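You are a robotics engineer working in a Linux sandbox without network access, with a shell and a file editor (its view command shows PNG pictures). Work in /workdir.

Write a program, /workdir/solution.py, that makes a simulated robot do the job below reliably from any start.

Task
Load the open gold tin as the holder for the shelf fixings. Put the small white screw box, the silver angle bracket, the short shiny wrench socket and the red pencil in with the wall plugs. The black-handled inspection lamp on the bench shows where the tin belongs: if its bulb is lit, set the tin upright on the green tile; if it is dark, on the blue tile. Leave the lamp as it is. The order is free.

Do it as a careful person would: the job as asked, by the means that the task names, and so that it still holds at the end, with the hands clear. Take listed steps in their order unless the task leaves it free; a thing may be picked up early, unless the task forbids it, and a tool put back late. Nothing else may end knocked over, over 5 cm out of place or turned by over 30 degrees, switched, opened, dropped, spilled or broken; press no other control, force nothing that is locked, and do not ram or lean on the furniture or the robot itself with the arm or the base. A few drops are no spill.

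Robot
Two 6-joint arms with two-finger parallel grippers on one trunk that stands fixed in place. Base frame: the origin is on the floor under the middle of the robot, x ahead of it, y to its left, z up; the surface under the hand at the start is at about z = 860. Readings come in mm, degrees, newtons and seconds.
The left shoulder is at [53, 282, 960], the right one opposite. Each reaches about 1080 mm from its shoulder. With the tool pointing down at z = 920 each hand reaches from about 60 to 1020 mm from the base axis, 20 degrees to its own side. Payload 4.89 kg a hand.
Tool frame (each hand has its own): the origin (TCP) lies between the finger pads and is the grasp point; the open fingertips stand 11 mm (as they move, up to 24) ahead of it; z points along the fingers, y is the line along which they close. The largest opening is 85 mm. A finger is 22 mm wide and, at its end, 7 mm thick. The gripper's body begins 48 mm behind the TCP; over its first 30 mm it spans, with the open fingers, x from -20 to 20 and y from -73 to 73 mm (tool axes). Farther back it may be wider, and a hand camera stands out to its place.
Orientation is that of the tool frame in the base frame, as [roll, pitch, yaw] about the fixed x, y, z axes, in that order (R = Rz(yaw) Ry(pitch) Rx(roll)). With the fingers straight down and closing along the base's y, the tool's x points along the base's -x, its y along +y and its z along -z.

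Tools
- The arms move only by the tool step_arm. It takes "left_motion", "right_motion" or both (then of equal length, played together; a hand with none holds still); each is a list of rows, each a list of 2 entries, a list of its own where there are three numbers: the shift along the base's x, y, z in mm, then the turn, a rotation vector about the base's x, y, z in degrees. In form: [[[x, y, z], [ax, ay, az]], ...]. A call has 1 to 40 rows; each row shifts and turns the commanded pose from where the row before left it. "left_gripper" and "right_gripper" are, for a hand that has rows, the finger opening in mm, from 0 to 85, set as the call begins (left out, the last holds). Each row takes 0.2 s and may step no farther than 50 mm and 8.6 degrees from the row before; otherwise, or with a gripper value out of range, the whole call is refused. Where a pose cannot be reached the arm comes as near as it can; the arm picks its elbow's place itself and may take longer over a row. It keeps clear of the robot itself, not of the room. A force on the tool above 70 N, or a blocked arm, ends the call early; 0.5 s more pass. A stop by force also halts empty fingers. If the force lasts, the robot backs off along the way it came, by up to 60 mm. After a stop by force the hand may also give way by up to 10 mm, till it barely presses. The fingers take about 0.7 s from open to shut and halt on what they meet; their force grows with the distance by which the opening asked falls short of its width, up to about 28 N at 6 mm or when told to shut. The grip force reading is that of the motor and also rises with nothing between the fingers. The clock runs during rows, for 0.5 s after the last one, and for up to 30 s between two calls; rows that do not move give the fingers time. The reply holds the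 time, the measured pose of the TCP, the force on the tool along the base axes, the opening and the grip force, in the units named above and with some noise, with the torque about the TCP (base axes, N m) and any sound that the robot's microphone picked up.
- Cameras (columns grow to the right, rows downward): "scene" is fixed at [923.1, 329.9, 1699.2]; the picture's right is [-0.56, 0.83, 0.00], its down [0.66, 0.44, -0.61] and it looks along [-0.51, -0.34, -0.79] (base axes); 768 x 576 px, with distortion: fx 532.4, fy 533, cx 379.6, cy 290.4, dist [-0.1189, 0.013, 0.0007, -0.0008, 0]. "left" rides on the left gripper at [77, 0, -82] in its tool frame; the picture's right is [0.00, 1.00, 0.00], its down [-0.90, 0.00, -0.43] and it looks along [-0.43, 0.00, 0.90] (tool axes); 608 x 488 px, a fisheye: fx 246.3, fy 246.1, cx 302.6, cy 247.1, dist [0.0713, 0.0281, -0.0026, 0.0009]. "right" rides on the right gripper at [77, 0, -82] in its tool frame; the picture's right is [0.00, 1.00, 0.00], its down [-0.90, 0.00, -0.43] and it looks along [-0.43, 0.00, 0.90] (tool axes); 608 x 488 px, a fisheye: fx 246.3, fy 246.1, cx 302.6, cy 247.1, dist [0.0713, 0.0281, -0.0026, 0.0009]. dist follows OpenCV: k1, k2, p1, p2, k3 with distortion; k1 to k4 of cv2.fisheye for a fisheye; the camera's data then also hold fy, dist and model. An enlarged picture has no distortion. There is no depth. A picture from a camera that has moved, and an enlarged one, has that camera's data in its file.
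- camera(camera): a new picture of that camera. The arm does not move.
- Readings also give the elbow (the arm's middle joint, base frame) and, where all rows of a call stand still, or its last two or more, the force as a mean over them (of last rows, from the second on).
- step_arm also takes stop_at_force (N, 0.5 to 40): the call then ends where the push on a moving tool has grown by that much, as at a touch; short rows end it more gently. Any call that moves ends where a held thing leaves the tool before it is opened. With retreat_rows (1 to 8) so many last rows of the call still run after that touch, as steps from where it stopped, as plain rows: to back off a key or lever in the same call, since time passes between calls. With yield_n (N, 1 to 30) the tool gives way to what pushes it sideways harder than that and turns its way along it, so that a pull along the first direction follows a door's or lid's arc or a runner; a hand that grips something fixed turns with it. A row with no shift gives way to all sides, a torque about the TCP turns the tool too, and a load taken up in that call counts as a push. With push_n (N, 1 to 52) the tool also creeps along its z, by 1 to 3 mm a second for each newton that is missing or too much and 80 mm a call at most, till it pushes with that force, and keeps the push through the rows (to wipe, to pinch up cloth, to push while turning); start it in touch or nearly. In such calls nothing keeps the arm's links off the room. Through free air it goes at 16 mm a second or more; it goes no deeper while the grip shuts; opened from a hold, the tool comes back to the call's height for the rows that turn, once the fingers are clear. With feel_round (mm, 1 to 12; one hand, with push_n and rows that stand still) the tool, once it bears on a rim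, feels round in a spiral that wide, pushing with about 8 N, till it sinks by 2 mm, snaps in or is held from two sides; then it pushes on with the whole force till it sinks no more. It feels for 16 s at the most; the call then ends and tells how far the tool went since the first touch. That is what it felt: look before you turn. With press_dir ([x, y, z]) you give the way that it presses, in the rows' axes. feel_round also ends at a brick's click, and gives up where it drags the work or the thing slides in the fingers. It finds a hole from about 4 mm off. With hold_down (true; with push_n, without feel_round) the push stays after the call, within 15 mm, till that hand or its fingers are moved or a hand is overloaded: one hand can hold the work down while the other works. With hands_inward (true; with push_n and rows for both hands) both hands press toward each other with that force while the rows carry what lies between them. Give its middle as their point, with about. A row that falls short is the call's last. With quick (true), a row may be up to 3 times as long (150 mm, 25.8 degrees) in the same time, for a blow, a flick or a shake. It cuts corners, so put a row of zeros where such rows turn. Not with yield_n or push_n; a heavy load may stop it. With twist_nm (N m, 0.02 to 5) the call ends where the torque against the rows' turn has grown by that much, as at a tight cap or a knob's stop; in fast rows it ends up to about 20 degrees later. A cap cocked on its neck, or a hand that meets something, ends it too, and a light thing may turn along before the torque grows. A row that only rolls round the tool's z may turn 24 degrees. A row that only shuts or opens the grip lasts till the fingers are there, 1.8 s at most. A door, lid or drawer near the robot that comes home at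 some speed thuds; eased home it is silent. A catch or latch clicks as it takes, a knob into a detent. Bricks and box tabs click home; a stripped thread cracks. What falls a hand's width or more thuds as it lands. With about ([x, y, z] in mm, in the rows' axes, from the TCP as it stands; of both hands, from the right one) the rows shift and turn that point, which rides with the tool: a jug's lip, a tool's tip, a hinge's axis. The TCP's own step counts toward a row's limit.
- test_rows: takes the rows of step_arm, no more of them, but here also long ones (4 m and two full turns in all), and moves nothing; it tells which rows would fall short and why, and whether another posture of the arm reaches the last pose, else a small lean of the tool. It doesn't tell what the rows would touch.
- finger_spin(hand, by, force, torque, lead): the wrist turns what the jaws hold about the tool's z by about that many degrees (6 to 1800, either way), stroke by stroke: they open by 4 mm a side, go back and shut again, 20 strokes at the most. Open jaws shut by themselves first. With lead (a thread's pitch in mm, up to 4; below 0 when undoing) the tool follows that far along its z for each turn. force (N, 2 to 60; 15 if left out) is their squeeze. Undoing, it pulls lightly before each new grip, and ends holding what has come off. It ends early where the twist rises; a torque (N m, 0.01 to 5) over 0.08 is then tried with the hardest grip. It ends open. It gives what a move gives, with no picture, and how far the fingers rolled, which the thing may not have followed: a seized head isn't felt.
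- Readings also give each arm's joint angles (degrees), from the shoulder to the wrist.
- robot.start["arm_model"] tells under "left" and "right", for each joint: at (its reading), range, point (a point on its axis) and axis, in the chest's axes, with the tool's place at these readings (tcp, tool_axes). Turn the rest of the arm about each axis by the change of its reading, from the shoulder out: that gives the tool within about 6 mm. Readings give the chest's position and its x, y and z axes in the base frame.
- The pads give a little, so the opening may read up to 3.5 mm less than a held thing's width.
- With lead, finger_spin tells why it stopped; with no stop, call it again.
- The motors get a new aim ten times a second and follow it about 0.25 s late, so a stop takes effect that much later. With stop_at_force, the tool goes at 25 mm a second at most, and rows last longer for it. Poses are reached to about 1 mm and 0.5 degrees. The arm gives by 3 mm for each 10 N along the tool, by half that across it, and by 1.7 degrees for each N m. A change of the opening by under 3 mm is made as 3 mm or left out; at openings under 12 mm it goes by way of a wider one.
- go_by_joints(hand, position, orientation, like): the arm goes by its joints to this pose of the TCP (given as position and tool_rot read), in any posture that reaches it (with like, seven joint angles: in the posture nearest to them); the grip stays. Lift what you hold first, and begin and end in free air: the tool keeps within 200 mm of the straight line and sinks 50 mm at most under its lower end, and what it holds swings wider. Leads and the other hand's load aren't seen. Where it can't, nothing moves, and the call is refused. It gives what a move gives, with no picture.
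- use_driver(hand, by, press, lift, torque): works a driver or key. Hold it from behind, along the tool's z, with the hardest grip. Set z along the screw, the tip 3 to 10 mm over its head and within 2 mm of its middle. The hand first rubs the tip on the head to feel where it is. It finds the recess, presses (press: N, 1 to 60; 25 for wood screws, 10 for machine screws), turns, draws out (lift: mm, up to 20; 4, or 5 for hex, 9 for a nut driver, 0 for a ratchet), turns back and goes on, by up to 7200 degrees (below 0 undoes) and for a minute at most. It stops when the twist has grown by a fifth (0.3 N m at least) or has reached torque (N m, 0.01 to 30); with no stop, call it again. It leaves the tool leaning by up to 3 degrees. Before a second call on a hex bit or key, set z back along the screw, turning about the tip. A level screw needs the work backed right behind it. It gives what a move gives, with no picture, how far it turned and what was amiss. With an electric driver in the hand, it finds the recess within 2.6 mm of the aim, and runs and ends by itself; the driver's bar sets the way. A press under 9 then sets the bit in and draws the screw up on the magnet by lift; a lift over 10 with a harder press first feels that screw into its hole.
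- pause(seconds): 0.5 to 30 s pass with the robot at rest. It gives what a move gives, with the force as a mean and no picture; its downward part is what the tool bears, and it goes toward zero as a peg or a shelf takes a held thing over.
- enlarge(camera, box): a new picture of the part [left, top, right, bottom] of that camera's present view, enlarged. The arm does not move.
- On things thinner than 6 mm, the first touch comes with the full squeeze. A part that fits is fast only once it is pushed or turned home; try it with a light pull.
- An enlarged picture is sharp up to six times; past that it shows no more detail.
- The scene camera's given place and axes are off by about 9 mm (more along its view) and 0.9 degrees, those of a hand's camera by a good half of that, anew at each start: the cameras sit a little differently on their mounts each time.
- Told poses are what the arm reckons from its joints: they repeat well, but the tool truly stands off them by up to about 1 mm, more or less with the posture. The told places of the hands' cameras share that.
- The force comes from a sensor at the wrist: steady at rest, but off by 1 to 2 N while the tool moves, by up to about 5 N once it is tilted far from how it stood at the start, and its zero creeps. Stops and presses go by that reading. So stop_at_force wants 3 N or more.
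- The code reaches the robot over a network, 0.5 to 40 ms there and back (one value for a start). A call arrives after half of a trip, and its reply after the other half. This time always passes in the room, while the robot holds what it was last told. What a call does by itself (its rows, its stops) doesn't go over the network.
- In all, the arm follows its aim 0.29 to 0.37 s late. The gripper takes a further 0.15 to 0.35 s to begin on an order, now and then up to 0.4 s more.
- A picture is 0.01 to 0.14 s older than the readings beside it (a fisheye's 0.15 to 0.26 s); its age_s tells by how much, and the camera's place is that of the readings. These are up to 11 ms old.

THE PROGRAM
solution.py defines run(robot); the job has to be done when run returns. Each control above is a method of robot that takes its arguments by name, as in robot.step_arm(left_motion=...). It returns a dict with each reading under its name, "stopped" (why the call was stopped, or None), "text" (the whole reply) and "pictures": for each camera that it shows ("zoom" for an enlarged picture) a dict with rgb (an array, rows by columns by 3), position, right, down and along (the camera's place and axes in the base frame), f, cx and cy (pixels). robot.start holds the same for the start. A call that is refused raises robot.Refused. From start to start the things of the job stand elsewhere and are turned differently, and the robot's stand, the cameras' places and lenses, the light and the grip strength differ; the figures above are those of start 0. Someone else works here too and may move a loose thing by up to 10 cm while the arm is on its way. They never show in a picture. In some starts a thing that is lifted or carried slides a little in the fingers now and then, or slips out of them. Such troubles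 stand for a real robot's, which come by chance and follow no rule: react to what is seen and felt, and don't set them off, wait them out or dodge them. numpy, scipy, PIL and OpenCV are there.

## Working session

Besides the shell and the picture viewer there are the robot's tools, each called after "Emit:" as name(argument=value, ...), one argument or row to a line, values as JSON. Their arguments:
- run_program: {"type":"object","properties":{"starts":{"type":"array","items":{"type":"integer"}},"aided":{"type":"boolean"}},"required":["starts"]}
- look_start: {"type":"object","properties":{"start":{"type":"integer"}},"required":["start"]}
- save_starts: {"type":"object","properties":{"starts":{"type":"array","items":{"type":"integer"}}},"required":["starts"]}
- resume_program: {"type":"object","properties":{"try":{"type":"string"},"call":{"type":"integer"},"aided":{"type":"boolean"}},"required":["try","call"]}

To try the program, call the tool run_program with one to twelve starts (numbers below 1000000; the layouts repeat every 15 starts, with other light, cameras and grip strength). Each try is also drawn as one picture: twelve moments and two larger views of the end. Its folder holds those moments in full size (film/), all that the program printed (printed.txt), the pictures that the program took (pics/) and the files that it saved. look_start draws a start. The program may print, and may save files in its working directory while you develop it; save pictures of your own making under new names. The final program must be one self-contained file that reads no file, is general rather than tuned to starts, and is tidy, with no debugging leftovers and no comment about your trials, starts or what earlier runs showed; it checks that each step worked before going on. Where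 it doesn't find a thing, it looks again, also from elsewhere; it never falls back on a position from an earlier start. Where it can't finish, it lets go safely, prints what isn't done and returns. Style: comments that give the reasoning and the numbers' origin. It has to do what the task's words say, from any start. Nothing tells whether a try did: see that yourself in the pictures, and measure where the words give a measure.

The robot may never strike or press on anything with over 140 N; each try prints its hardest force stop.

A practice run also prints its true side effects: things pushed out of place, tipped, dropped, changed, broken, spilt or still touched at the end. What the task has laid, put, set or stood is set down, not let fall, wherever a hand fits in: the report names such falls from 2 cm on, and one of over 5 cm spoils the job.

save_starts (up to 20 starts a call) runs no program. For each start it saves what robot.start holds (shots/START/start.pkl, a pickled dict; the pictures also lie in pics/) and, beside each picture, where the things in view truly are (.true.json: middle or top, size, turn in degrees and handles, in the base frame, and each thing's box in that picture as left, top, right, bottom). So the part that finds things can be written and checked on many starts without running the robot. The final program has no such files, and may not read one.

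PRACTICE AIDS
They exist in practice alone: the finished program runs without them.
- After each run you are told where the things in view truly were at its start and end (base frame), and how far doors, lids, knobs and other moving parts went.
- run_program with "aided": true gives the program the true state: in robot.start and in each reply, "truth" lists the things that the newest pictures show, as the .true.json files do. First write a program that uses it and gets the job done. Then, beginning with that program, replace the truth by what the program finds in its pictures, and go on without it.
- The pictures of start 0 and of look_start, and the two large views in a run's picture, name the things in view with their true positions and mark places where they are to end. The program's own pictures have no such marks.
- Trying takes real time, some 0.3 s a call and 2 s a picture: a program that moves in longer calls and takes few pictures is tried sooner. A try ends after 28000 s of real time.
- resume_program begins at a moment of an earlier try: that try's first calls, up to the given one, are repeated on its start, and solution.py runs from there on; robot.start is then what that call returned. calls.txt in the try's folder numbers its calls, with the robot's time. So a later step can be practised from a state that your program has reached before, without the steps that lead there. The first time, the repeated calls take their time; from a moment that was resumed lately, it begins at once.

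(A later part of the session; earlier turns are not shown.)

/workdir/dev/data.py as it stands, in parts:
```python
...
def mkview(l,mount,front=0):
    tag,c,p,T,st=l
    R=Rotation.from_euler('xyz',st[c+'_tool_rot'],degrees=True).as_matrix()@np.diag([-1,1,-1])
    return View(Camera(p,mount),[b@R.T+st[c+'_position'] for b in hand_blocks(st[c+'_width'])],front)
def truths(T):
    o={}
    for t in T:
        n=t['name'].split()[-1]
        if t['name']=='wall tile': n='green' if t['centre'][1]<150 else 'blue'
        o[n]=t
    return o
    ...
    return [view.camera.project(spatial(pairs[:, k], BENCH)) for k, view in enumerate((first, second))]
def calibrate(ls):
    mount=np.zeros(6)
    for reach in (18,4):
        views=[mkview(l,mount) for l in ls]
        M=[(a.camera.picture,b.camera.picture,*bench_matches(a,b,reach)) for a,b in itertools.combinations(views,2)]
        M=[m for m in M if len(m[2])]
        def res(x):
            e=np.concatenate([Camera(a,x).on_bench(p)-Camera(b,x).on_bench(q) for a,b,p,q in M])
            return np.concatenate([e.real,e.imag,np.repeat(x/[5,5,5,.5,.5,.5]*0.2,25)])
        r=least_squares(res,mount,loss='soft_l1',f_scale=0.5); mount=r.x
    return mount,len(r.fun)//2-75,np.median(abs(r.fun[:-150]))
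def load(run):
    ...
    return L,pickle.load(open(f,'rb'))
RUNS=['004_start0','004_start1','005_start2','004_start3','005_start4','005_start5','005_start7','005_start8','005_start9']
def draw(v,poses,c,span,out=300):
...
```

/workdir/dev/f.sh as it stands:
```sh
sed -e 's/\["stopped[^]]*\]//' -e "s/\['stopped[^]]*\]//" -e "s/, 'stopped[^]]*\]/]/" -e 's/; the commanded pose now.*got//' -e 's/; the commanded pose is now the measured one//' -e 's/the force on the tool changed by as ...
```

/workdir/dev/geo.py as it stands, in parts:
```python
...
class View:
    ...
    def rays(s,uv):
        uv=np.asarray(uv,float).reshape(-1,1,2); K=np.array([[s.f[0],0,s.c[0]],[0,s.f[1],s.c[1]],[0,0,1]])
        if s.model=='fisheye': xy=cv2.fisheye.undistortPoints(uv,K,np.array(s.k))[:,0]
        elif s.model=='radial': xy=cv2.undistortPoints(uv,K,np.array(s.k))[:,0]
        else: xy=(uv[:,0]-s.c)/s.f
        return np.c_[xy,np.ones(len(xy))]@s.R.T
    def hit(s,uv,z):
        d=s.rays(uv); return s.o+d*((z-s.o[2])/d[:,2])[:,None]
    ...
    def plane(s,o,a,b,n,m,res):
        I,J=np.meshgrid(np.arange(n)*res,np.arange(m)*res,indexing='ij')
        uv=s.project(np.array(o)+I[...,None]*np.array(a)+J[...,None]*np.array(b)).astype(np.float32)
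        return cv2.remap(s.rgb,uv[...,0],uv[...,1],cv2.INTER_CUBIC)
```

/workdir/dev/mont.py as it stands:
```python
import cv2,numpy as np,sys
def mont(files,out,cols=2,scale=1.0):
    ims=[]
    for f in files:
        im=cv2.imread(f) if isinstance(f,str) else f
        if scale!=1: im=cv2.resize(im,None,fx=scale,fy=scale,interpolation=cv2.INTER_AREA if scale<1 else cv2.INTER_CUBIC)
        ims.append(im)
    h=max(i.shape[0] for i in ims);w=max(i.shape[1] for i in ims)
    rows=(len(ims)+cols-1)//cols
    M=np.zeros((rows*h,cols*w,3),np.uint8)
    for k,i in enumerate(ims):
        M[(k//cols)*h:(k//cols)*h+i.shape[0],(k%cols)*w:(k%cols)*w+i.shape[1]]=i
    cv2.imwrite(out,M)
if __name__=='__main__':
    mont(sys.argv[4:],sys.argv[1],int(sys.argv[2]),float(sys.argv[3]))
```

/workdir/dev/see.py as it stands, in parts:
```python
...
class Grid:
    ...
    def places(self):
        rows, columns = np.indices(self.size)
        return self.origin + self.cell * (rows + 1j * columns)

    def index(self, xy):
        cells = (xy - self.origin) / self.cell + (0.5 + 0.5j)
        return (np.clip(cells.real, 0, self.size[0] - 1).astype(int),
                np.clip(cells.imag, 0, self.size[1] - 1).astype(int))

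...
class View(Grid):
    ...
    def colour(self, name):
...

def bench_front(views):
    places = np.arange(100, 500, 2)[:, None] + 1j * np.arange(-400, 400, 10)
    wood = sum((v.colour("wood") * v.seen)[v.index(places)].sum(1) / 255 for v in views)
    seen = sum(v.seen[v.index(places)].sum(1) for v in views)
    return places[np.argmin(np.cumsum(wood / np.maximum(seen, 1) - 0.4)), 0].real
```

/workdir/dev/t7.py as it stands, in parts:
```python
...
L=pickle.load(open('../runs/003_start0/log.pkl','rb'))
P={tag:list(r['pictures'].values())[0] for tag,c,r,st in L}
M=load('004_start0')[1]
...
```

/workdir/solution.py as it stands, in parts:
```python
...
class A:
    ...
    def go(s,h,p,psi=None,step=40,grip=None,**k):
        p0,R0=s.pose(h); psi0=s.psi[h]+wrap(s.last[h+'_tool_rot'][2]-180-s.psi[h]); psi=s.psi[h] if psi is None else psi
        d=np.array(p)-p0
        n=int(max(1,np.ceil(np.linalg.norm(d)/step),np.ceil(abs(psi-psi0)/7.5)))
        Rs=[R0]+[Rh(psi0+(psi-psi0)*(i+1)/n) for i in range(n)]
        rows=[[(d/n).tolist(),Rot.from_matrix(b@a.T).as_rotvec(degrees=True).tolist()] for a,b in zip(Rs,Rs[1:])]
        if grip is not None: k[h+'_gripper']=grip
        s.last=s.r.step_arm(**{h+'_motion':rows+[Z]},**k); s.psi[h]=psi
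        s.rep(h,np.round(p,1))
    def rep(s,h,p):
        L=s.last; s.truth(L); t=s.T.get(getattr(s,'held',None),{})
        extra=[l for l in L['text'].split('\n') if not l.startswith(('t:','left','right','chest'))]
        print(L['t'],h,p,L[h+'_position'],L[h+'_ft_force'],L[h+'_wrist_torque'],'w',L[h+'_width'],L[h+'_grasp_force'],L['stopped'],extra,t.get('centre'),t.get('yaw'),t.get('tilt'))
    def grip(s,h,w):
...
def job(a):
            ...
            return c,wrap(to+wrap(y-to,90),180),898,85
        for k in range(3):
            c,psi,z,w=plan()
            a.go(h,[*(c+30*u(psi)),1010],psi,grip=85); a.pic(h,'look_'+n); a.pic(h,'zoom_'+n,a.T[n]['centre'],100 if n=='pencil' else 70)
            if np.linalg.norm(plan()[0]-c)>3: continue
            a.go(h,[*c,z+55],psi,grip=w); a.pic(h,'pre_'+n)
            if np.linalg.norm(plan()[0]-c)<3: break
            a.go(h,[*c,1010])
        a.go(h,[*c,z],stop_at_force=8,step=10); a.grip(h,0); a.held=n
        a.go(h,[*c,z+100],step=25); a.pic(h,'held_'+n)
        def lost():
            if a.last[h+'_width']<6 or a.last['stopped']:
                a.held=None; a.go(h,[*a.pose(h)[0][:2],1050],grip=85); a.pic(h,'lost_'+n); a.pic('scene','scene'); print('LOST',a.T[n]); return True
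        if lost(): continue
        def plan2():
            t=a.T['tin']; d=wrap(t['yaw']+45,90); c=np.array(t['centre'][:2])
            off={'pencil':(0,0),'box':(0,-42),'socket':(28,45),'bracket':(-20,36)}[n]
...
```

View /workdir/dev/m0.png

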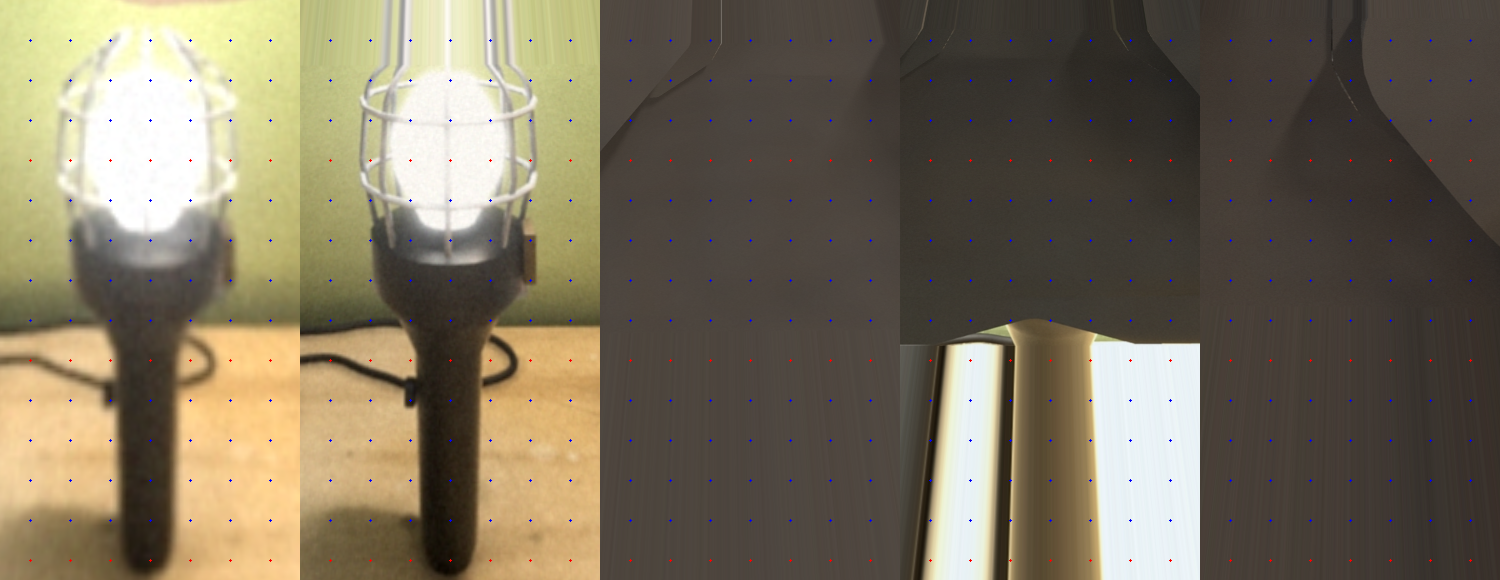

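```bash
cd /workdir/dev; cat > t8.py <<'E'
from data import *
from mont import mont
L,M=load('004_start0'); S=[l for l in L if l[0] in('survey','start')]
V=[mkview(l,M[l[1]],298) for l in S]
g=Grid(np.array([200-750j,1100+750j]),2); P=g.places()
st=np.array([np.where(v.seen[v.index(P)][...,None],v.rgb[v.index(P)],np.nan) for v in V])
im=np.nan_to_num(np.nanmedian(st,0)).astype(np.uint8)[...,::-1].copy()
b=sum((v.colour('bare')*v.seen)[v.index(P)]/255 for v in V); n=sum(v.seen[v.index(P)].astype(int) for v in V)
im2=cv2.cvtColor((255*b/np.maximum(n,1)).astype(np.uint8),cv2.COLOR_GRAY2BGR)
for i in (im,im2):
  for x in range(200,1100,100):
    for y in range(-700,750,100): r,c=g.index(np.array(x+1j*y)); cv2.circle(i,(int(c),int(r)),2,(0,0,255) if y%500==0 and x%500==0 else (255,0,0),-1)
from geo import View as GV
st=pickle.load(open('../shots/4/start.pkl','rb')); v=GV(st['pictures']['scene'])
print(v.hit([[524,183],[604,180],[430,143],[472,141]],860).round())
y=v.hit([[565,172]],860)[0,1]; d=v.rays([[515,104],[600,92],[623,108]]); print((v.o+d*((y-v.o[1])/d[:,1])[:,None]).round())
mont([im,im2],'m0.png',2)
E
python3 t8.py 2>/dev/null
```

```text
[[767. 459. 860.]
 [951. 460. 860.]
 [588. 652. 860.]
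 [690. 655. 860.]]
[[ 736.  499. 1028.]
 [ 916.  499. 1051.]
 [ 975.  499. 1014.]]
```

View /workdir/dev/m0.png

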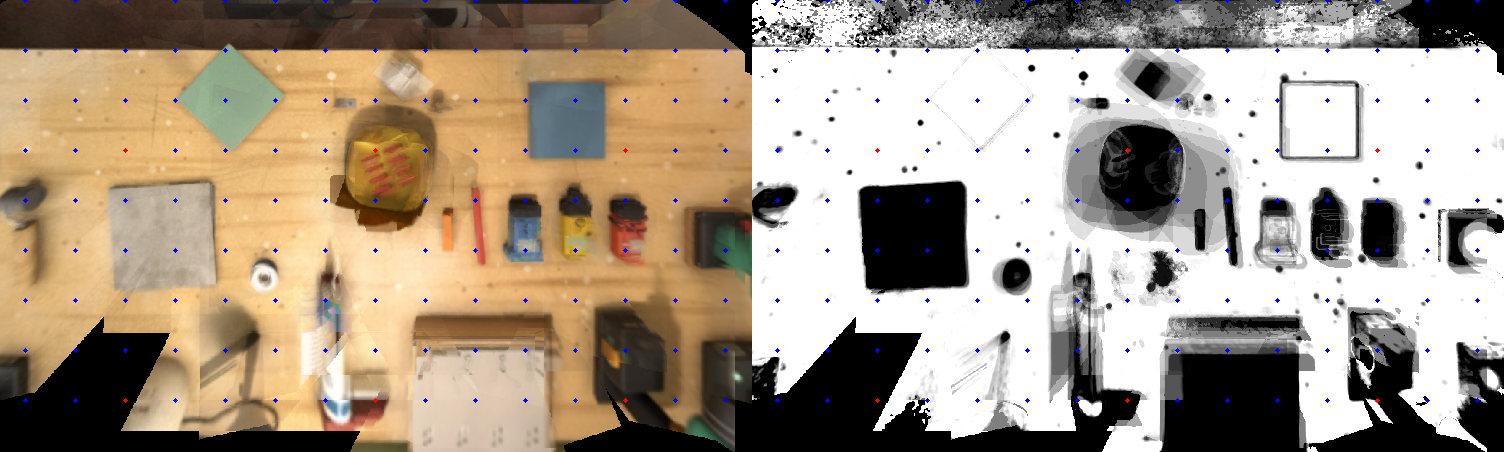

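```bash
mkdir -p /workdir/dev/src; cd /workdir/dev/src; cat > 1_vision.py <<'E'
"""Load the gold tin with four fixings and set it on the tile that the lamp names.

Both hand cameras survey the bench and are calibrated on its grain. Things are found
by matching 3-D outlines of known size to the pictures. Each is looked at again from
close by, gripped where the fingers have most room, and lowered into the tin until it
touches. The tin is moved last, when the fixings no longer stand in its way.

Lengths are in mm and angles in degrees. A place on the bench is the complex number
x + iy in the base frame; a height is measured from the bench top.
"""
import copy
import itertools
from dataclasses import dataclass, replace

import cv2
import numpy as np
from scipy.optimize import least_squares
from scipy.spatial.transform import Rotation

BENCH = 860.0       # z of the bench top, from the task
TIN_HALF = 84.0     # the tin is 168 across its flats, with 2 mm walls and floor
TIN_HEIGHT = 78.0
TIN_SHEET = 2.0
TILE_HEIGHT = 7.0
BULB_HEIGHT = 205.0  # middle of the bulb, which is 60 wide and 84 tall


# ---------------------------------------------------------------- small helpers

def unit(degrees):
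    return np.exp(1j * np.radians(degrees))


def bearing(xy):
    return np.degrees(np.angle(xy))


def wrap(degrees, period=360):
    return (degrees + period / 2) % period - period / 2


def ramp(value, zero, one):
    """A soft threshold: 0 at `zero`, 1 at `one`."""
    return np.clip((value - zero) / (one - zero), 0, 1)


def blur(image, sigma):
    return cv2.GaussianBlur(image, (0, 0), sigma)


def flat(points):
    return points[..., 0] + 1j * points[..., 1]


def spatial(xy, height):
    return np.stack(np.broadcast_arrays(np.real(xy), np.imag(xy), height), -1)


def circle(count):
    return unit(np.arange(count) * 360 / count)


def rectangle(length, width):
    return (np.array([1, -1, -1, 1]) * length + 1j * np.array([1, 1, -1, -1]) * width) / 2


def lattice(span, step):
    line = np.arange(-(span // step), span // step + 1) * step
    return (line[:, None] + 1j * line).ravel()


# ---------------------------------------------------------------- pictures

class Camera:
    """One hand-camera picture. `mount` corrects the told pose by a shift and a
    rotation vector, both in the camera's own axes."""

    def __init__(self, picture, mount):
        self.picture = picture
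        told = Rotation.from_matrix(np.column_stack([picture[k] for k in ("right", "down", "along")]))
        self.axes = (told * Rotation.from_rotvec(mount[3:], degrees=True)).as_matrix()
        self.place = np.asarray(picture["position"]) + told.apply(mount[:3]) - [0, 0, BENCH]
        self.focal = np.array([picture["f"], picture.get("fy", picture["f"])])
        self.centre = np.array([picture["cx"], picture["cy"]])
        self.size = np.array(picture["rgb"].shape[1::-1])
        self.fisheye = picture.get("model") == "fisheye"  # enlarged pictures are not

    def project(self, points):
        local = (points - self.place) @ self.axes
        if self.fisheye:
            radius = abs(flat(local)) + 1e-9
            angle = np.arctan2(radius, local[..., 2])
            scale = angle * np.polyval([*self.picture["dist"][::-1], 1], angle ** 2) / radius
        else:
            scale = 1 / np.maximum(local[..., 2], 1e-3)
        return local[..., :2] * scale[..., None] * self.focal + self.centre

    def on_bench(self, pixels):
        rays = (np.asarray(pixels, float) - self.centre) / self.focal
        if self.fisheye:
            rays = cv2.fisheye.undistortPoints(rays[:, None], np.eye(3), np.asarray(self.picture["dist"]))[:, 0]
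        rays = np.column_stack([rays, np.ones(len(rays))]) @ self.axes.T
        return flat(self.place) + flat(rays) * self.place[2] / np.maximum(-rays[:, 2], 0.3)

    def sample(self, points):
        """The colours at a 2-D array of points, and which of them are in the picture."""
        pixels = self.project(points).astype(np.float32)
        shown = ((pixels > 2) & (pixels < self.size - 3)).all(-1)
        if self.fisheye:  # its image circle is as wide as the picture
            shown &= np.linalg.norm(pixels - self.centre, axis=-1) < 0.48 * self.size[0]
        rgb = cv2.remap(self.picture["rgb"], pixels, None, cv2.INTER_LINEAR, borderMode=cv2.BORDER_REPLICATE)
        return rgb, shown


class Grid:
    """A raster over a part of the bench: rows run along x, columns along y."""

    def __init__(self, corners, cell):
        self.origin = corners.real.min() + 1j * corners.imag.min()
        self.cell = cell
        self.size = (int(np.ptp(corners.real) / cell) + 2, int(np.ptp(corners.imag) / cell) + 2)

    def places(self):
        rows, columns = np.indices(self.size)
        return self.origin + self.cell * (rows + 1j * columns)

    def index(self, xy):
        cells = (xy - self.origin) / self.cell + (0.5 + 0.5j)
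        return (np.clip(cells.real, 0, self.size[0] - 1).astype(int),
                np.clip(cells.imag, 0, self.size[1] - 1).astype(int))

    def cover(self, point_sets, margin=0):
        """The cells within `margin` of the convex hull of any of the sets."""
        mask = np.zeros(self.size, np.uint8)
        for xy in point_sets:
            cells = (xy - self.origin) / self.cell
            hull = cv2.convexHull(np.column_stack([cells.imag, cells.real]).round().astype(np.int32))
            cv2.fillConvexPoly(mask, hull, 1)
            cv2.polylines(mask, [hull], True, 1, 1 + int(2 * margin / self.cell))
        return mask > 0


def tones(rgb):
    """Log brightness, log red/green ("warm") and log green/blue ("yellow"). The two
    ratios hardly change with exposure or shade."""
    red, green, blue = cv2.split(np.log(blur(rgb.astype(np.float32), 0.7) + 6))
    return (red + green + blue) / 3, red - green, green - blue


def woody(warm, yellow):
    """The bench reads about 0.2 warm and 0.4 yellow, and less where it is overexposed."""
    return (warm > 0) & (warm < 0.36) & (yellow > 0.2) & (yellow < 0.55)


class View(Grid):
    """A picture laid out on the bench plane, as if the camera looked straight down.
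    `hand` is the gripper that hides part of it; `front` is the x of the bench's edge."""

    def __init__(self, camera, hand, front):
        self.camera, self.hand, self.front = camera, hand, front
        self.foot, self.height = flat(camera.place), camera.place[2]
        if camera.fisheye:
            super().__init__(self.foot + self.height * rectangle(3, 3), self.height / camera.focal[0])
        else:
            corners = camera.on_bench(camera.size * [[0, 0], [0, 1], [1, 0], [1, 1]])
            super().__init__(corners, max(np.ptp(corners.real), np.ptp(corners.imag)) / 700)
        self.rgb, self.seen = camera.sample(spatial(self.places(), 0))
        self.seen[[0, -1]] = self.seen[:, [0, -1]] = False  # where index() puts all that is outside
        self.seen &= ~self.silhouette(hand, 3 * self.cell)
        self.maps = {}

    def cast(self, xy, height):
        """Where a point above the bench appears."""
        return self.foot + (xy - self.foot) * self.height / np.maximum(self.height - height, 5)

    def near(self, xy):
        """Beyond about 52 degrees from straight down a picture is too smeared to use."""
        return abs(xy - self.foot) < 1.3 * self.height

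    def silhouette(self, blocks, margin):
        return self.cover([self.cast(flat(block), block[:, 2]) for block in blocks], margin)

    def without(self, poses):
        """This view, with what these things hide counted as unseen."""
        view = copy.copy(self)
        view.seen = self.seen & ~self.silhouette([block for pose in poses for block in pose.blocks()], 3)
        return view

    def colour(self, name):
        """How much each cell looks like this material, from 0 to 255."""
        if name not in self.maps:
            self.maps.update({key: (255 * share).astype(np.uint8) for key, share in self.materials().items()})
        return self.maps[name]

    def materials(self):
        # Typical (warm, yellow): gold (0.3, 1), red (1, 0.25), orange (0.5, 0.7),
        # green (-0.1, 0.17), blue (-0.25, -0.1), white and steel (0.1, 0.12).
        light, warm, yellow = tones(self.rgb)
        over_bench = self.places().real > self.front + 2
        wood = (self.seen & over_bench & woody(warm, yellow)).astype(np.float32)

        def of_wood_nearby(tone):
            total, weight = (cv2.resize(m, None, fx=1 / 8, fy=1 / 8, interpolation=cv2.INTER_AREA)
                             for m in (tone * wood, wood))
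            total, weight = (blur(m, 3 / self.cell) + 0.02 * m.mean() + 1e-9 for m in (total, weight))
            return cv2.resize(total / weight, self.size[::-1])

        # Strong light bleaches the wood, so grey and dark are judged against the wood nearby.
        darker = of_wood_nearby(light) - light
        paler = of_wood_nearby(yellow) - yellow
        green = ramp(warm, 0.03, -0.04) * ramp(yellow, 0.04, 0.1)
        blue = ramp(warm, -0.02, -0.1) * ramp(yellow, 0.1, 0.02)
        # A tile's blurred border with the wood passes through grey: leave that out too.
        plain = ramp(warm, 0.45, 0.35) * (1 - cv2.dilate(np.maximum(green, blue), np.ones((5, 5))))
        grey = ramp(paler, 0.04, 0.13) * plain
        dull = ramp(darker, 0.3, 0.7) * plain * ramp(yellow, 0.8, 0.6)
        return dict(
            gold=ramp(yellow, 0.55, 0.75), green=green, blue=blue,
            red=ramp(warm - yellow, 0.1, 0.4) * ramp(warm, 0.35, 0.55) * over_bench,
            white=grey * ramp(darker, 0.35, 0.1),
            steel=np.maximum(grey, dull) * over_bench,  # it mirrors the lights or the dark room
            black=ramp(darker, 0.5, 0.9) * ramp(yellow, 0.7, 0.55) * over_bench,
            wood=wood * (1 - grey) * ramp(darker, 0.9, 0.6) * ramp(light, 3.9, 4.2))

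    def edges(self, slack):
        """Edge directions, spread over `slack` mm: complex numbers at twice the angle of
        the gradient, of length near 1 on a clear edge and near 0 on the wood's grain
        (whose gradient is about 0.01 a cell)."""
        sigma = 2 ** (max(round(2 * np.log2(0.5 * slack / self.cell)), -1) / 2)
        if sigma not in self.maps:
            doubled = power = 0
            for tone, weight in zip(tones(self.rgb), (1, 1.5, 1.5)):
                along_x, along_y = np.gradient(weight * tone)
                doubled = doubled + (along_x + 1j * along_y) ** 2
                power = power + along_x ** 2 + along_y ** 2
            self.maps[sigma] = ((blur(doubled.real, sigma) + 1j * blur(doubled.imag, sigma))
                                / (blur(power, sigma) + 0.025 ** 2 / max(sigma, 1)))
        return self.maps[sigma]


def share_of(colour, views, xy, height=0):
    """The share of a material at places, over the views that see them and the last axis."""
    total = count = 0
    for view in views:
        cell = view.index(view.cast(xy, height))
        seen = view.seen[cell]
        total, count = total + (seen * view.colour(colour)[cell]).sum(-1) / 255, count + seen.sum(-1)
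    return total / np.maximum(count, 1)


def bench_front(views):
    """The x at which the dark floor gives way to the bench."""
    xs = np.arange(100, 500, 2)
    wood = share_of("wood", views, xs[:, None] + 1j * np.arange(-400, 400, 10))
    return xs[np.argmin(np.cumsum(wood - 0.45))]


def grain_matches(first, second, reach):
    """Pixels of two views that show the same spot of wood, at most `reach` cells apart."""
    grid = Grid((first.foot + second.foot) / 2 + rectangle(560, 560), 1.4)
    places = grid.places()
    grain, wood = [], True
    for view in (first, second):
        light, warm, yellow = tones(view.camera.sample(spatial(places, 0))[0])
        grain.append(blur(light, 0.7) - blur(light, 5))
        wood = wood & view.seen[view.index(places)] & woody(warm, yellow) & (light > 4.3)
    half = 10
    border = half + reach
    usable = cv2.erode(wood.astype(np.uint8), np.ones((2 * half + 5, 2 * half + 5), np.uint8))
    usable = np.pad(usable[border:-border, border:-border], border)
    marks = cv2.goodFeaturesToTrack(grain[0], 100, 0.005, 12, mask=usable, blockSize=7)
    pairs = []
    for j, i in [] if marks is None else marks[:, 0].astype(int):
        likeness = cv2.matchTemplate(grain[1][i - border:i + border + 1, j - border:j + border + 1],
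                                     grain[0][i - half:i + half + 1, j - half:j + half + 1], cv2.TM_CCOEFF_NORMED)
        _, peak, _, (column, row) = cv2.minMaxLoc(likeness)
        if peak > 0.75 and 0 < row < 2 * reach and 0 < column < 2 * reach:
            fine = [(a - c) / (2 * (a + c - 2 * b) - 1e-9)  # the top of a parabola through the peak
                    for a, b, c in (likeness[row - 1:row + 2, column], likeness[row, column - 1:column + 2])]
            shift = grid.cell * complex(row + fine[0] - reach, column + fine[1] - reach)
            pairs.append([places[i, j], places[i, j] + shift])
    pairs = np.array(pairs, complex).reshape(-1, 2)
    return [view.camera.project(spatial(pairs[:, k], 0)) for k, view in enumerate((first, second))]


def calibrate(views):
    """The mount error that makes one camera's views of the bench's grain coincide. The
    views must differ in place and in heading, or a part of the error stays hidden."""
    usual = np.array([5, 5, 5, 0.5, 0.5, 0.5])  # the task's figures, as a weak pull toward no error
    mount = np.zeros(6)
    for reach in (18, 4):
        pairs = [(a.camera.picture, b.camera.picture, *grain_matches(a, b, reach))
                 for a, b in itertools.combinations(views, 2)]

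        def misfit(guess):
            gaps = [Camera(a, guess).on_bench(p) - Camera(b, guess).on_bench(q) for a, b, p, q in pairs if len(p)]
            # The pull is split into many small terms, which the robust loss does not flatten.
            return np.concatenate([gap.view(float) for gap in gaps] + [np.repeat(0.2 * guess / usual, 25)])

        mount = least_squares(misfit, mount, loss="soft_l1", f_scale=0.5).x
        views = [View(Camera(view.camera.picture, mount), view.hand, view.front) for view in views]
    return mount


def bulb_is_lit(camera, lamp):
    """Judge the bulb in a side view of the lamp; None if the lamp's head is not there."""
    across = 1j * unit(bearing(lamp - flat(camera.place)))

    def patch(width, bottom, top):
        rgb, shown = camera.sample(spatial(lamp + across * np.arange(-width / 2, width / 2),
                                           np.arange(bottom, top)[:, None]))
        return rgb.min(-1) if shown.all() else None

    head = patch(44, BULB_HEIGHT - 80, BULB_HEIGHT - 62)
    bulb = patch(36, BULB_HEIGHT - 24, BULB_HEIGHT + 22)
    white = np.percentile(blur(camera.picture["rgb"], 1).max(-1), 99.7)
    if head is None or bulb is None or np.median(head) > 0.5 * white:
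        return None
    # A lit bulb is at the camera's white in all channels, and evenly so. A dark one only
    # reflects the room: it is dimmer, and shaded toward its sides and underside. The
    # lowest quarter is left out for the wires of the cage.
    dim, bright = np.percentile(bulb, [25, 85])
    return bool(dim > 0.8 * white and dim > 0.91 * bright)


E
cat > 2_shapes.py <<'E'
# ---------------------------------------------------------------- shapes and finding them

def prism(outline, bottom, top, spacing, crease):
    """A convex solid as (corners, edge pieces). A piece is its middle, its vector, the
    normals of the faces to its left and right, and `crease`: how plainly it shows when
    it is not on the silhouette."""
    up = np.array([0, 0, 1.0])
    sides = np.roll(outline, -1) - outline
    normals = spatial(-1j * sides / abs(sides), 0)
    pieces = []
    for i, (corner, side) in enumerate(zip(outline, sides)):
        low, high = (spatial(corner + np.array([0, side]), height) for height in (bottom, top))
        for (start, end), left, right, weight in (
                (high, up, normals[i], crease),
                (low, normals[i], -up, crease),
                ((low[0], high[0]), normals[i - 1], normals[i], crease if len(outline) == 4 else 0)):
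            count = max(1, round(np.linalg.norm(end - start) / spacing))
            vector = (end - start) / count
            pieces += [[start + (k + 0.5) * vector, vector, left, right, [weight] * 3] for k in range(count)]
    return np.concatenate([spatial(outline, bottom), spatial(outline, top)]), np.array(pieces)


def bore(radius, length):
    """The two mouths of a hole, each seen only from its own end."""
    corners, pieces = prism(radius * circle(16), 0, length, length, 1)
    pieces = pieces[pieces[:, 1, 2] == 0]
    pieces[:, 2] = pieces[:, 3] = spatial(0j, np.sign(pieces[:, 0, 2] - length / 2))
    return corners, pieces


def tin_outline(half, degrees=np.arange(0, 360, 7.5)):
    """The tin's rounded square, which a superellipse of exponent 3.2 fits."""
    ray = unit(degrees)
    return half * ray / (abs(ray.real) ** 3.2 + abs(ray.imag) ** 3.2) ** (1 / 3.2)


@dataclass(frozen=True)
class Hold:
    """A way to grip a shape from above, in the shape's own frame."""
    at: complex     # place of the TCP
    heading: float  # the fingers close across this direction
    width: float    # of what is then between them
    tips: float     # height of the fingertips over the shape's foot
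    cost: float = 0  # how many mm of free room it takes to make up for a poorer grip


class Shape:
    """A thing in one way of resting, with the origin under the middle of its bounds.

    mark: a point that shows `colour` from every side, as does all within `core` of it.
    period: the turn after which it looks the same. slack: how coarsely it is searched.
    tipped: the turn about x and y that brings `parts` into this way of resting.
    """

    def __init__(self, colour, parts, mark, core, period, slack, holds=(), tipped=(0, 0)):
        self.colour, self.core, self.period, self.slack, self.holds = colour, core, period, slack, holds
        self.tipped = tipped
        turn = Rotation.from_euler("xy", tipped, degrees=True).as_matrix().T
        corners = np.concatenate([corners for corners, _ in parts]) @ turn
        shift = -spatial(flat(corners.min(0) + corners.max(0)) / 2, corners[:, 2].min())
        self.height = np.ptp(corners[:, 2])
        self.radius = abs(flat(corners + shift)).max()
        self.blocks = [corners @ turn + shift for corners, _ in parts]
        self.mark = np.array(mark) @ turn + shift
        pieces = np.concatenate([pieces for _, pieces in parts])
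        self.points = pieces[:, 0] @ turn + shift
        self.vectors, self.left, self.right = (pieces[:, k] @ turn for k in (1, 2, 3))
        self.crease = pieces[:, 4, 0]


def make_shapes():
    """Each thing at its measured size: first as it normally stands, then as it may land."""
    tin = [prism(tin_outline(TIN_HALF), 0, TIN_HEIGHT, 26, 0.7)]
    tin_holds = []
    for angle in np.arange(0, 360, 15.0):  # the wall is pinched, best on a flat
        before, at, after = tin_outline(TIN_HALF - TIN_SHEET / 2, angle + np.array([-5, 0, 5]))
        tin_holds.append(Hold(at, bearing(after - before), 3, TIN_HEIGHT - 30, abs(wrap(angle, 90)) / 8))

    box = [prism(rectangle(55, 60), 0, 52, 9, 0.5)]
    box_holds = [Hold(along * unit(heading), heading, 60, tips, abs(along) / 3 + (tips - 24) / 4)
                 for heading in (0, 90) for along in (0, -10, 10) for tips in (24, 35)]

    socket = [prism(13 * circle(16), 0, 36, 9, 0.7), bore(9.5, 36)]
    socket_holds = [Hold(0, heading, 26, tips, (tips - 16) / 2) for heading in range(0, 180, 15) for tips in (16, 24)]

    legs = [prism(rectangle(37.5, 18) + 21.25, 0, 2.5, 6, 0), prism(rectangle(2.5, 18) + 1.25, 0, 40, 6, 0)]
    bracket = [(corners, pieces[np.hypot(pieces[:, 0, 0], pieces[:, 0, 2]) > 4])  # the fold is no outline
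               for corners, pieces in legs]

    pencil = [prism(rectangle(150, 14), 0, 7, 7, 0)]
    pencil_holds = [Hold(along, 0, 14, 1.5, (along / 16) ** 2) for along in range(-48, 49, 8)]

    # Only a tile's glazed top has its colour, and only the lamp's handle is matched.
    tile = [(prism(rectangle(150, 150), 0, TILE_HEIGHT, 10, 0)[0],
             prism(rectangle(150, 150), TILE_HEIGHT - 0.1, TILE_HEIGHT, 10, 0)[1])]
    corners, pieces = prism(14 * circle(16), 0, 100, 8, 0)
    lamp = [(corners, pieces[pieces[:, 0, 2] < 99]), (prism(45 * circle(16), 100, 260, 99, 0)[0], pieces[:0])]

    return {
        "tin": [Shape("gold", tin, (0, 0, 70), 68, 90, 7, tin_holds)],
        "screw box": [Shape("white", box, (0, 0, 48), 15, 180, 4, box_holds)],
        "socket": [
            Shape("steel", socket, (0, 0, 36), 4, 1, 2, socket_holds),
            Shape("steel", socket, (0, 0, 18), 7, 180, 2.5, [Hold(0, 0, 26, 3), Hold(0, 90, 36, 3, 3)], (0, 90))],
        "bracket": [
            Shape("steel", bracket, (20, 0, 2), 4, 360, 2.5,
                  [Hold(-15, 0, 18, 14), Hold(-18.75, 90, 2.5, 16, 4), Hold(-18.75, 90, 2.5, 28, 7)]),
            Shape("steel", bracket, (2, 0, 2), 1, 360, 2.5,
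                  [Hold(-18.75j + 3, 0, 2.5, 3), Hold(-18.75 + 3j, 90, 2.5, 3)], (-90, 0)),
            Shape("steel", bracket, (2, 0, 2), 4, 180, 2.5, [Hold(0, 0, 18, 8)], (0, 135))],
        "pencil": [Shape("red", pencil, (0, 0, 7), 2, 180, 4, pencil_holds)],
        "green tile": [Shape("green", tile, (0, 0, 7), 68, 90, 7)],
        "blue tile": [Shape("blue", tile, (0, 0, 7), 68, 90, 7)],
        "lamp": [Shape("black", lamp, (0, 0, 50), 5, 1, 4)]}


SHAPES = make_shapes()


@dataclass
class Pose:
    shape: Shape
    xy: complex
    yaw: float
    lift: float = 0.0   # height of its foot
    score: float = 0.0  # how well the pictures agree: about 0 by chance, 1 at best

    def placed(self, points):
        return spatial(self.xy + unit(self.yaw) * flat(points), self.lift + points[:, 2])

    def blocks(self):
        return [self.placed(block) for block in self.shape.blocks]

    def carried(self, start, end, turn, rise=0):
        """This pose after what bears it has gone from `start` to `end`, turning by `turn`."""
        return replace(self, xy=end + (self.xy - start) * unit(turn), yaw=self.yaw + turn, lift=self.lift + rise)

    def shift_from(self, other):
        """About how far its outline lies from that of another pose of the thing."""
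        if self.shape is not other.shape:
            return np.inf
        turn = np.radians(wrap(self.yaw - other.yaw, self.shape.period))
        return abs(self.xy - other.xy) + 0.5 * abs(turn) * min(self.shape.radius, 50)


def match(shape, views, xy, yaw, lift, slack):
    """Score many poses at once: half by edges that run along the shape's visible edges,
    half by its colour lying inside the silhouette and not outside."""
    xy, yaw, lift = np.broadcast_arrays(xy, yaw, lift)
    total, weights = np.zeros(len(xy)), np.full(len(xy), 1e-12)
    for view in views:
        near = np.flatnonzero(view.near(xy))
        if not len(near):
            continue
        turn = unit(yaw[near, None])
        away = (xy[near, None] - view.foot) / turn + flat(shape.points)
        depth = np.maximum(view.height - lift[near, None] - shape.points[:, 2], 5)
        left, right = (n[:, 2] * depth > n[:, 0] * away.real + n[:, 1] * away.imag for n in (shape.left, shape.right))
        pose, piece = np.nonzero((left != right) | (left & (shape.crease > 0)))
        inside = left[pose, piece].astype(int) - right[pose, piece]  # the solid's side; 0 on a crease
        slope = away[pose, piece] * turn[pose, 0] / depth[pose, piece]
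        place = view.foot + slope * view.height
        vector = turn[pose, 0] * flat(shape.vectors)[piece] + slope * shape.vectors[piece, 2]
        length = abs(vector) + 1e-9
        cell = view.index(place)
        seen = view.seen[cell]
        edge = -(view.edges(slack)[cell] * (vector.conj() / length) ** 2).real
        inward = 1j * inside * vector / length * max(slack, 1.5 * view.cell)
        colour = view.colour(shape.colour)
        step = (colour[view.index(place + inward)].astype(int) - colour[view.index(place - inward)]) / 255
        score = 0
        for value, weight in ((edge, length * np.where(inside, 1, shape.crease[piece])), (step, length * abs(inside))):
            whole, visible, agreed = (np.bincount(pose, w, len(near))
                                      for w in (weight, weight * seen, weight * seen * value))
            score = score + 0.5 * agreed / np.maximum(visible, 0.6 * whole)  # a mere scrap counts for less
        trust = (visible / whole) ** 2 / (view.cell * (1 + (abs(xy[near] - view.foot) / view.height) ** 2))
        total[near] += trust * score
        weights[near] += trust
    return total / weights


def refine(pose, views, slack, free_height=False):
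    """Climb to the best pose nearby, in ever finer steps."""
    ways = (0, -1, 1)
    moves = np.array(list(itertools.product(ways, ways, ways, ways if free_height else (0,))))
    while True:
        for step in (slack / 2, slack / 4):
            for _ in range(6):
                # A change of height follows the line of sight, or the outline would be lost at once.
                sight = (views[0].foot - pose.xy) / max(views[0].height - pose.lift - pose.shape.mark[2], 40)
                xy = pose.xy + step * (flat(moves) + moves[:, 3] * sight)
                yaw = pose.yaw + moves[:, 2] * np.degrees(step / min(pose.shape.radius, 50))
                lift = pose.lift + moves[:, 3] * step
                scores = match(pose.shape, views, xy, yaw, lift, slack)
                best = scores.argmax()
                pose = Pose(pose.shape, xy[best], yaw[best], lift[best], scores[best])
                if best == 0:
                    break
        if slack <= 1.5:
            return pose
        slack = max(slack / 2, 1.5)


def search(shape, views, spots, lift=0, keep=4):
    """The few best poses of a shape whose mark lies on one of the spots."""
    height = lift + shape.mark[2]
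    coloured = share_of(shape.colour, views, spots[:, None] + shape.core * circle(12 if shape.core > 20 else 4), height)
    spots, coloured = spots[coloured > 0.25], coloured[coloured > 0.25]
    if not len(spots):
        return []
    # Spots in a wide patch of the colour are the first to be passed over.
    around = share_of(shape.colour, views, spots[:, None] + (1.2 * shape.radius + 8) * circle(18), height)
    spots = spots[np.argsort(2 * around - coloured)[:600]]
    turns = int(np.ceil(shape.period / np.degrees(2 * shape.slack / shape.radius)))
    rough = []
    for yaw in np.arange(turns) * shape.period / turns:
        xy = spots - unit(yaw) * flat(shape.mark)
        scores = match(shape, views, xy, yaw, lift, shape.slack)
        rough += [Pose(shape, xy[i], yaw, lift, scores[i]) for i in np.argsort(-scores)[:30 + 200 // turns]]
    found = []
    while rough and len(found) < keep:
        best = max(rough, key=lambda pose: pose.score)
        found.append(refine(best, views, shape.slack))
        rough = [p for p in rough if abs(p.xy - best.xy) > 15 or abs(wrap(p.yaw - best.yaw, shape.period)) > 50]
    return found


def crowding(pose, views, tiles):
    """The share of a band around the thing that is neither bench nor tile. It tells a
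    small steel part from a cap, button or corner of some larger tool."""
    other = count = 0
    for view in views:
        if view.near(pose.xy):
            band = view.silhouette(pose.blocks(), 12) & ~view.silhouette(pose.blocks(), 4) & view.seen
            band[:view.index(np.complex128(view.front + 3))[0]] = False
            band &= ~view.silhouette([tile.blocks()[0] for tile in tiles], 3)
            other, count = other + (1 - view.colour("wood")[band] / 255).sum(), count + band.sum()
    return other / max(count, 1)


E
cat > 3_plan.py <<'E'
# ---------------------------------------------------------------- room for the hand

ARM_BASE = {"left": 60 + 420j, "right": 60 - 420j}  # the first joints' axes, from arm_model


def tip_length(opening):
    """How far the fingertips stand ahead of the TCP: they swing on 57 mm links, from
    11 mm when wide open to 24 mm."""
    return min(24.0, np.sqrt(57 ** 2 - (opening / 2 - 5) ** 2) - 32)


def finger_sections(opening):
    """A finger from the tip up: height over the TCP, half its width, and its inner and
    outer face. Pad and body are as the task gives them, the knuckle as it measures."""
    tip, pad = -tip_length(opening), opening / 2
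    return np.array([(tip, 11, pad, pad + 7), (tip + 6, 11, pad, pad + 14), (tip + 40, 11, pad, pad + 14),
                     (tip + 48, 12, pad, pad + 32), (48, 17, 0, max(52, pad + 34)), (78, 20, 0, 73)])


def hand_blocks(opening):
    """The fingers as convex blocks: x away from the camera, y along the closing, z up."""
    sections = finger_sections(opening)
    return [np.array([[x, side * y, z] for z, half, *faces in pair for x in (-half, half) for y in faces])
            for side in (1, -1) for pair in zip(sections, sections[1:])]


def hand_points(opening):
    """Points on the outside of the hand, in the same frame."""
    sections = finger_sections(opening)
    points = []
    for z in np.concatenate([sections[:2, 0], np.arange(sections[2, 0], 79, 4)]):
        half, inner, outer = (np.interp(z, sections[:, 0], sections[:, k]) for k in (1, 2, 3))
        faces = (inner, outer) if z == sections[0, 0] else (outer,)
        points += [[x, side * y, z] for x in (-half, 0, half) for y in faces for side in (1, -1)]
    # The camera's housing, and the block opposite it.
    points += [[x, y, 76] for x in (-100, -70, 62) for y in (-18, 18)]
    return np.array(points)


def arm_bearing(hand, xy):
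    """The direction of the arm's plane, which passes 134 mm beside the TCP."""
    offset = xy - ARM_BASE[hand]
    return bearing(offset) + np.sign(ARM_BASE[hand].imag) * np.degrees(np.arcsin(134 / np.maximum(abs(offset), 135)))


def wrist_allows(hand, xy, heading):
    """The last joint turns 175 degrees either way from the arm's plane."""
    return abs(wrap(heading - arm_bearing(hand, xy))) < 160


def strain(hand, places):
    """How ill an arm is suited to work at all these places. With the hand at looking
    height it spans about 220 to 850 mm from its base."""
    return max(abs(abs(xy - ARM_BASE[hand]) - 520) for xy in places)


class Obstacle:
    """An area of the bench that is taken up to some height."""

    def __init__(self, grid, mask, top):
        outside, inside = (cv2.distanceTransform(m.astype(np.uint8), cv2.DIST_L2, 5) for m in (~mask, mask))
        self.grid, self.top = grid, top
        self.distance = np.clip(outside - inside, -999, 999) * grid.cell

    @classmethod
    def of(cls, pose, margin=0):
        grid = Grid(pose.xy + (2 * pose.shape.radius + 80) * rectangle(1, 1), 1)
        mask = grid.cover([flat(block) for block in pose.blocks()], margin)
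        return cls(grid, mask, pose.lift + pose.shape.height + margin)


def clearance(obstacles, points, xy, heading, height):
    """The least level distance from the points to any obstacle, with their origin at each xy."""
    xy = np.asarray(xy)
    least = np.full(xy.shape, 40.0)
    for obstacle in obstacles:
        low = points[points[:, 2] + height < obstacle.top + 2]
        if len(low):
            cell = obstacle.grid.index(xy[..., None] + unit(heading) * flat(low))
            least = np.minimum(least, obstacle.distance[cell].min(-1))
    return least


def clutter(view, known):
    """What a view from above shows besides the known things. Some of it has the colour
    of the bench, so sharp strong edges count too; shadows and grain are softer. Its
    height is not known: it is taken to reach the knuckles."""
    light, warm, yellow = tones(view.rgb)
    window = np.ones((1 + 2 * round(1 / view.cell),) * 2)
    mask = (warm < -0.03) | (warm > 0.42) | (yellow > 0.62)
    for tone, jump in ((light, 0.4), (yellow, 0.22)):
        mask |= cv2.morphologyEx(blur(tone, 1), cv2.MORPH_GRADIENT, window) > jump
    mask &= view.without(known).seen & (view.places().real > view.front + 4)
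    return Obstacle(view, cv2.morphologyEx(mask.astype(np.uint8), cv2.MORPH_OPEN, np.ones((3, 3))) > 0, 36)


def power_tools(views):
    """Wide black patches are the batteries of tools that stand some 200 mm tall."""
    grid = Grid(600 + rectangle(900, 1500), 4)
    black = share_of("black", views, grid.places()[..., None]) > 0.6
    wide = cv2.morphologyEx(black.astype(np.uint8), cv2.MORPH_OPEN, np.ones((11, 11)))
    return Obstacle(grid, cv2.dilate(wide, np.ones((9, 9))) > 0, 200)


def worth(room, enough):
    """What free room is worth: the first 3 mm, the error of a sighting, count most."""
    return np.minimum(room, enough) + 3 * np.minimum(room, 3)


@dataclass
class Grasp:
    xy: complex
    heading: float
    height: float  # of the TCP
    opening: float
    width: float
    room: float    # between the hand and what is known to be in the way


def grasps_of(pose, hand, gaps):
    """Each way for this hand to grip the thing, with its cost. A narrower gap between
    pad and thing leaves less for errors."""
    for hold, flip, gap in itertools.product(pose.shape.holds, (0, 180), gaps):
        xy, heading = pose.xy + unit(pose.yaw) * hold.at, pose.yaw + hold.heading + flip
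        if wrist_allows(hand, xy, heading):
            grasp = Grasp(xy, heading, pose.lift + hold.tips + tip_length(hold.width),
                          max(hold.width + 2 * gap, 13), hold.width, 0)
            yield grasp, hold.cost + 25 / gap + abs(wrap(heading - arm_bearing(hand, xy))) / 200


def repeats(grasp, failed):
    return sum(abs(grasp.xy - other.xy) < 12 and abs(wrap(grasp.heading - other.heading)) < 25 for other in failed)


def plan_grasp(pose, hand, solid, unknown, failed):
    """The grasp with the most room, unlike those that have failed."""
    options = []
    for grasp, cost in grasps_of(pose, hand, (9, 5, 3)):
        where = hand_points(grasp.opening), grasp.xy, grasp.heading, grasp.height
        grasp.room = clearance(solid, *where)
        # Up to 22 mm from the fingers, unknown things may still meet the knuckles.
        value = 2 * worth(grasp.room, 10) + 0.8 * worth(clearance([unknown], *where), 22)
        options.append((value - cost - 12 * repeats(grasp, failed), grasp))
    return max(options, key=lambda option: option[0])[1]


def plan_tin_grasp(tin, goal, hand, contents, solid, failed):
    """Where to pinch the tin's wall: clear of its contents and, for the least torque,
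    near the screw box, which is half of the load."""
    inside = [Obstacle.of(pose, 3) for pose in contents.values()]
    load = contents.get("screw box", tin).xy
    options = []
    for grasp, cost in grasps_of(tin, hand, (9, 6)):
        points = hand_points(grasp.opening)
        grasp.room = min(clearance(inside + solid, points, grasp.xy, grasp.heading, grasp.height),
                         clearance(solid, points, grasp.xy + goal - tin.xy, grasp.heading, grasp.height))
        # From the wall that faces the tile, the camera sees the tile during the carry.
        facing = np.cos(np.radians(bearing(goal - tin.xy) - bearing(grasp.xy - tin.xy)))
        if wrist_allows(hand, grasp.xy + goal - tin.xy, grasp.heading):
            value = worth(grasp.room, 6) + 3 * facing - abs(grasp.xy - load) / 15
            options.append((value - cost - 12 * repeats(grasp, failed), grasp))
    return max(options, key=lambda option: option[0])[1]


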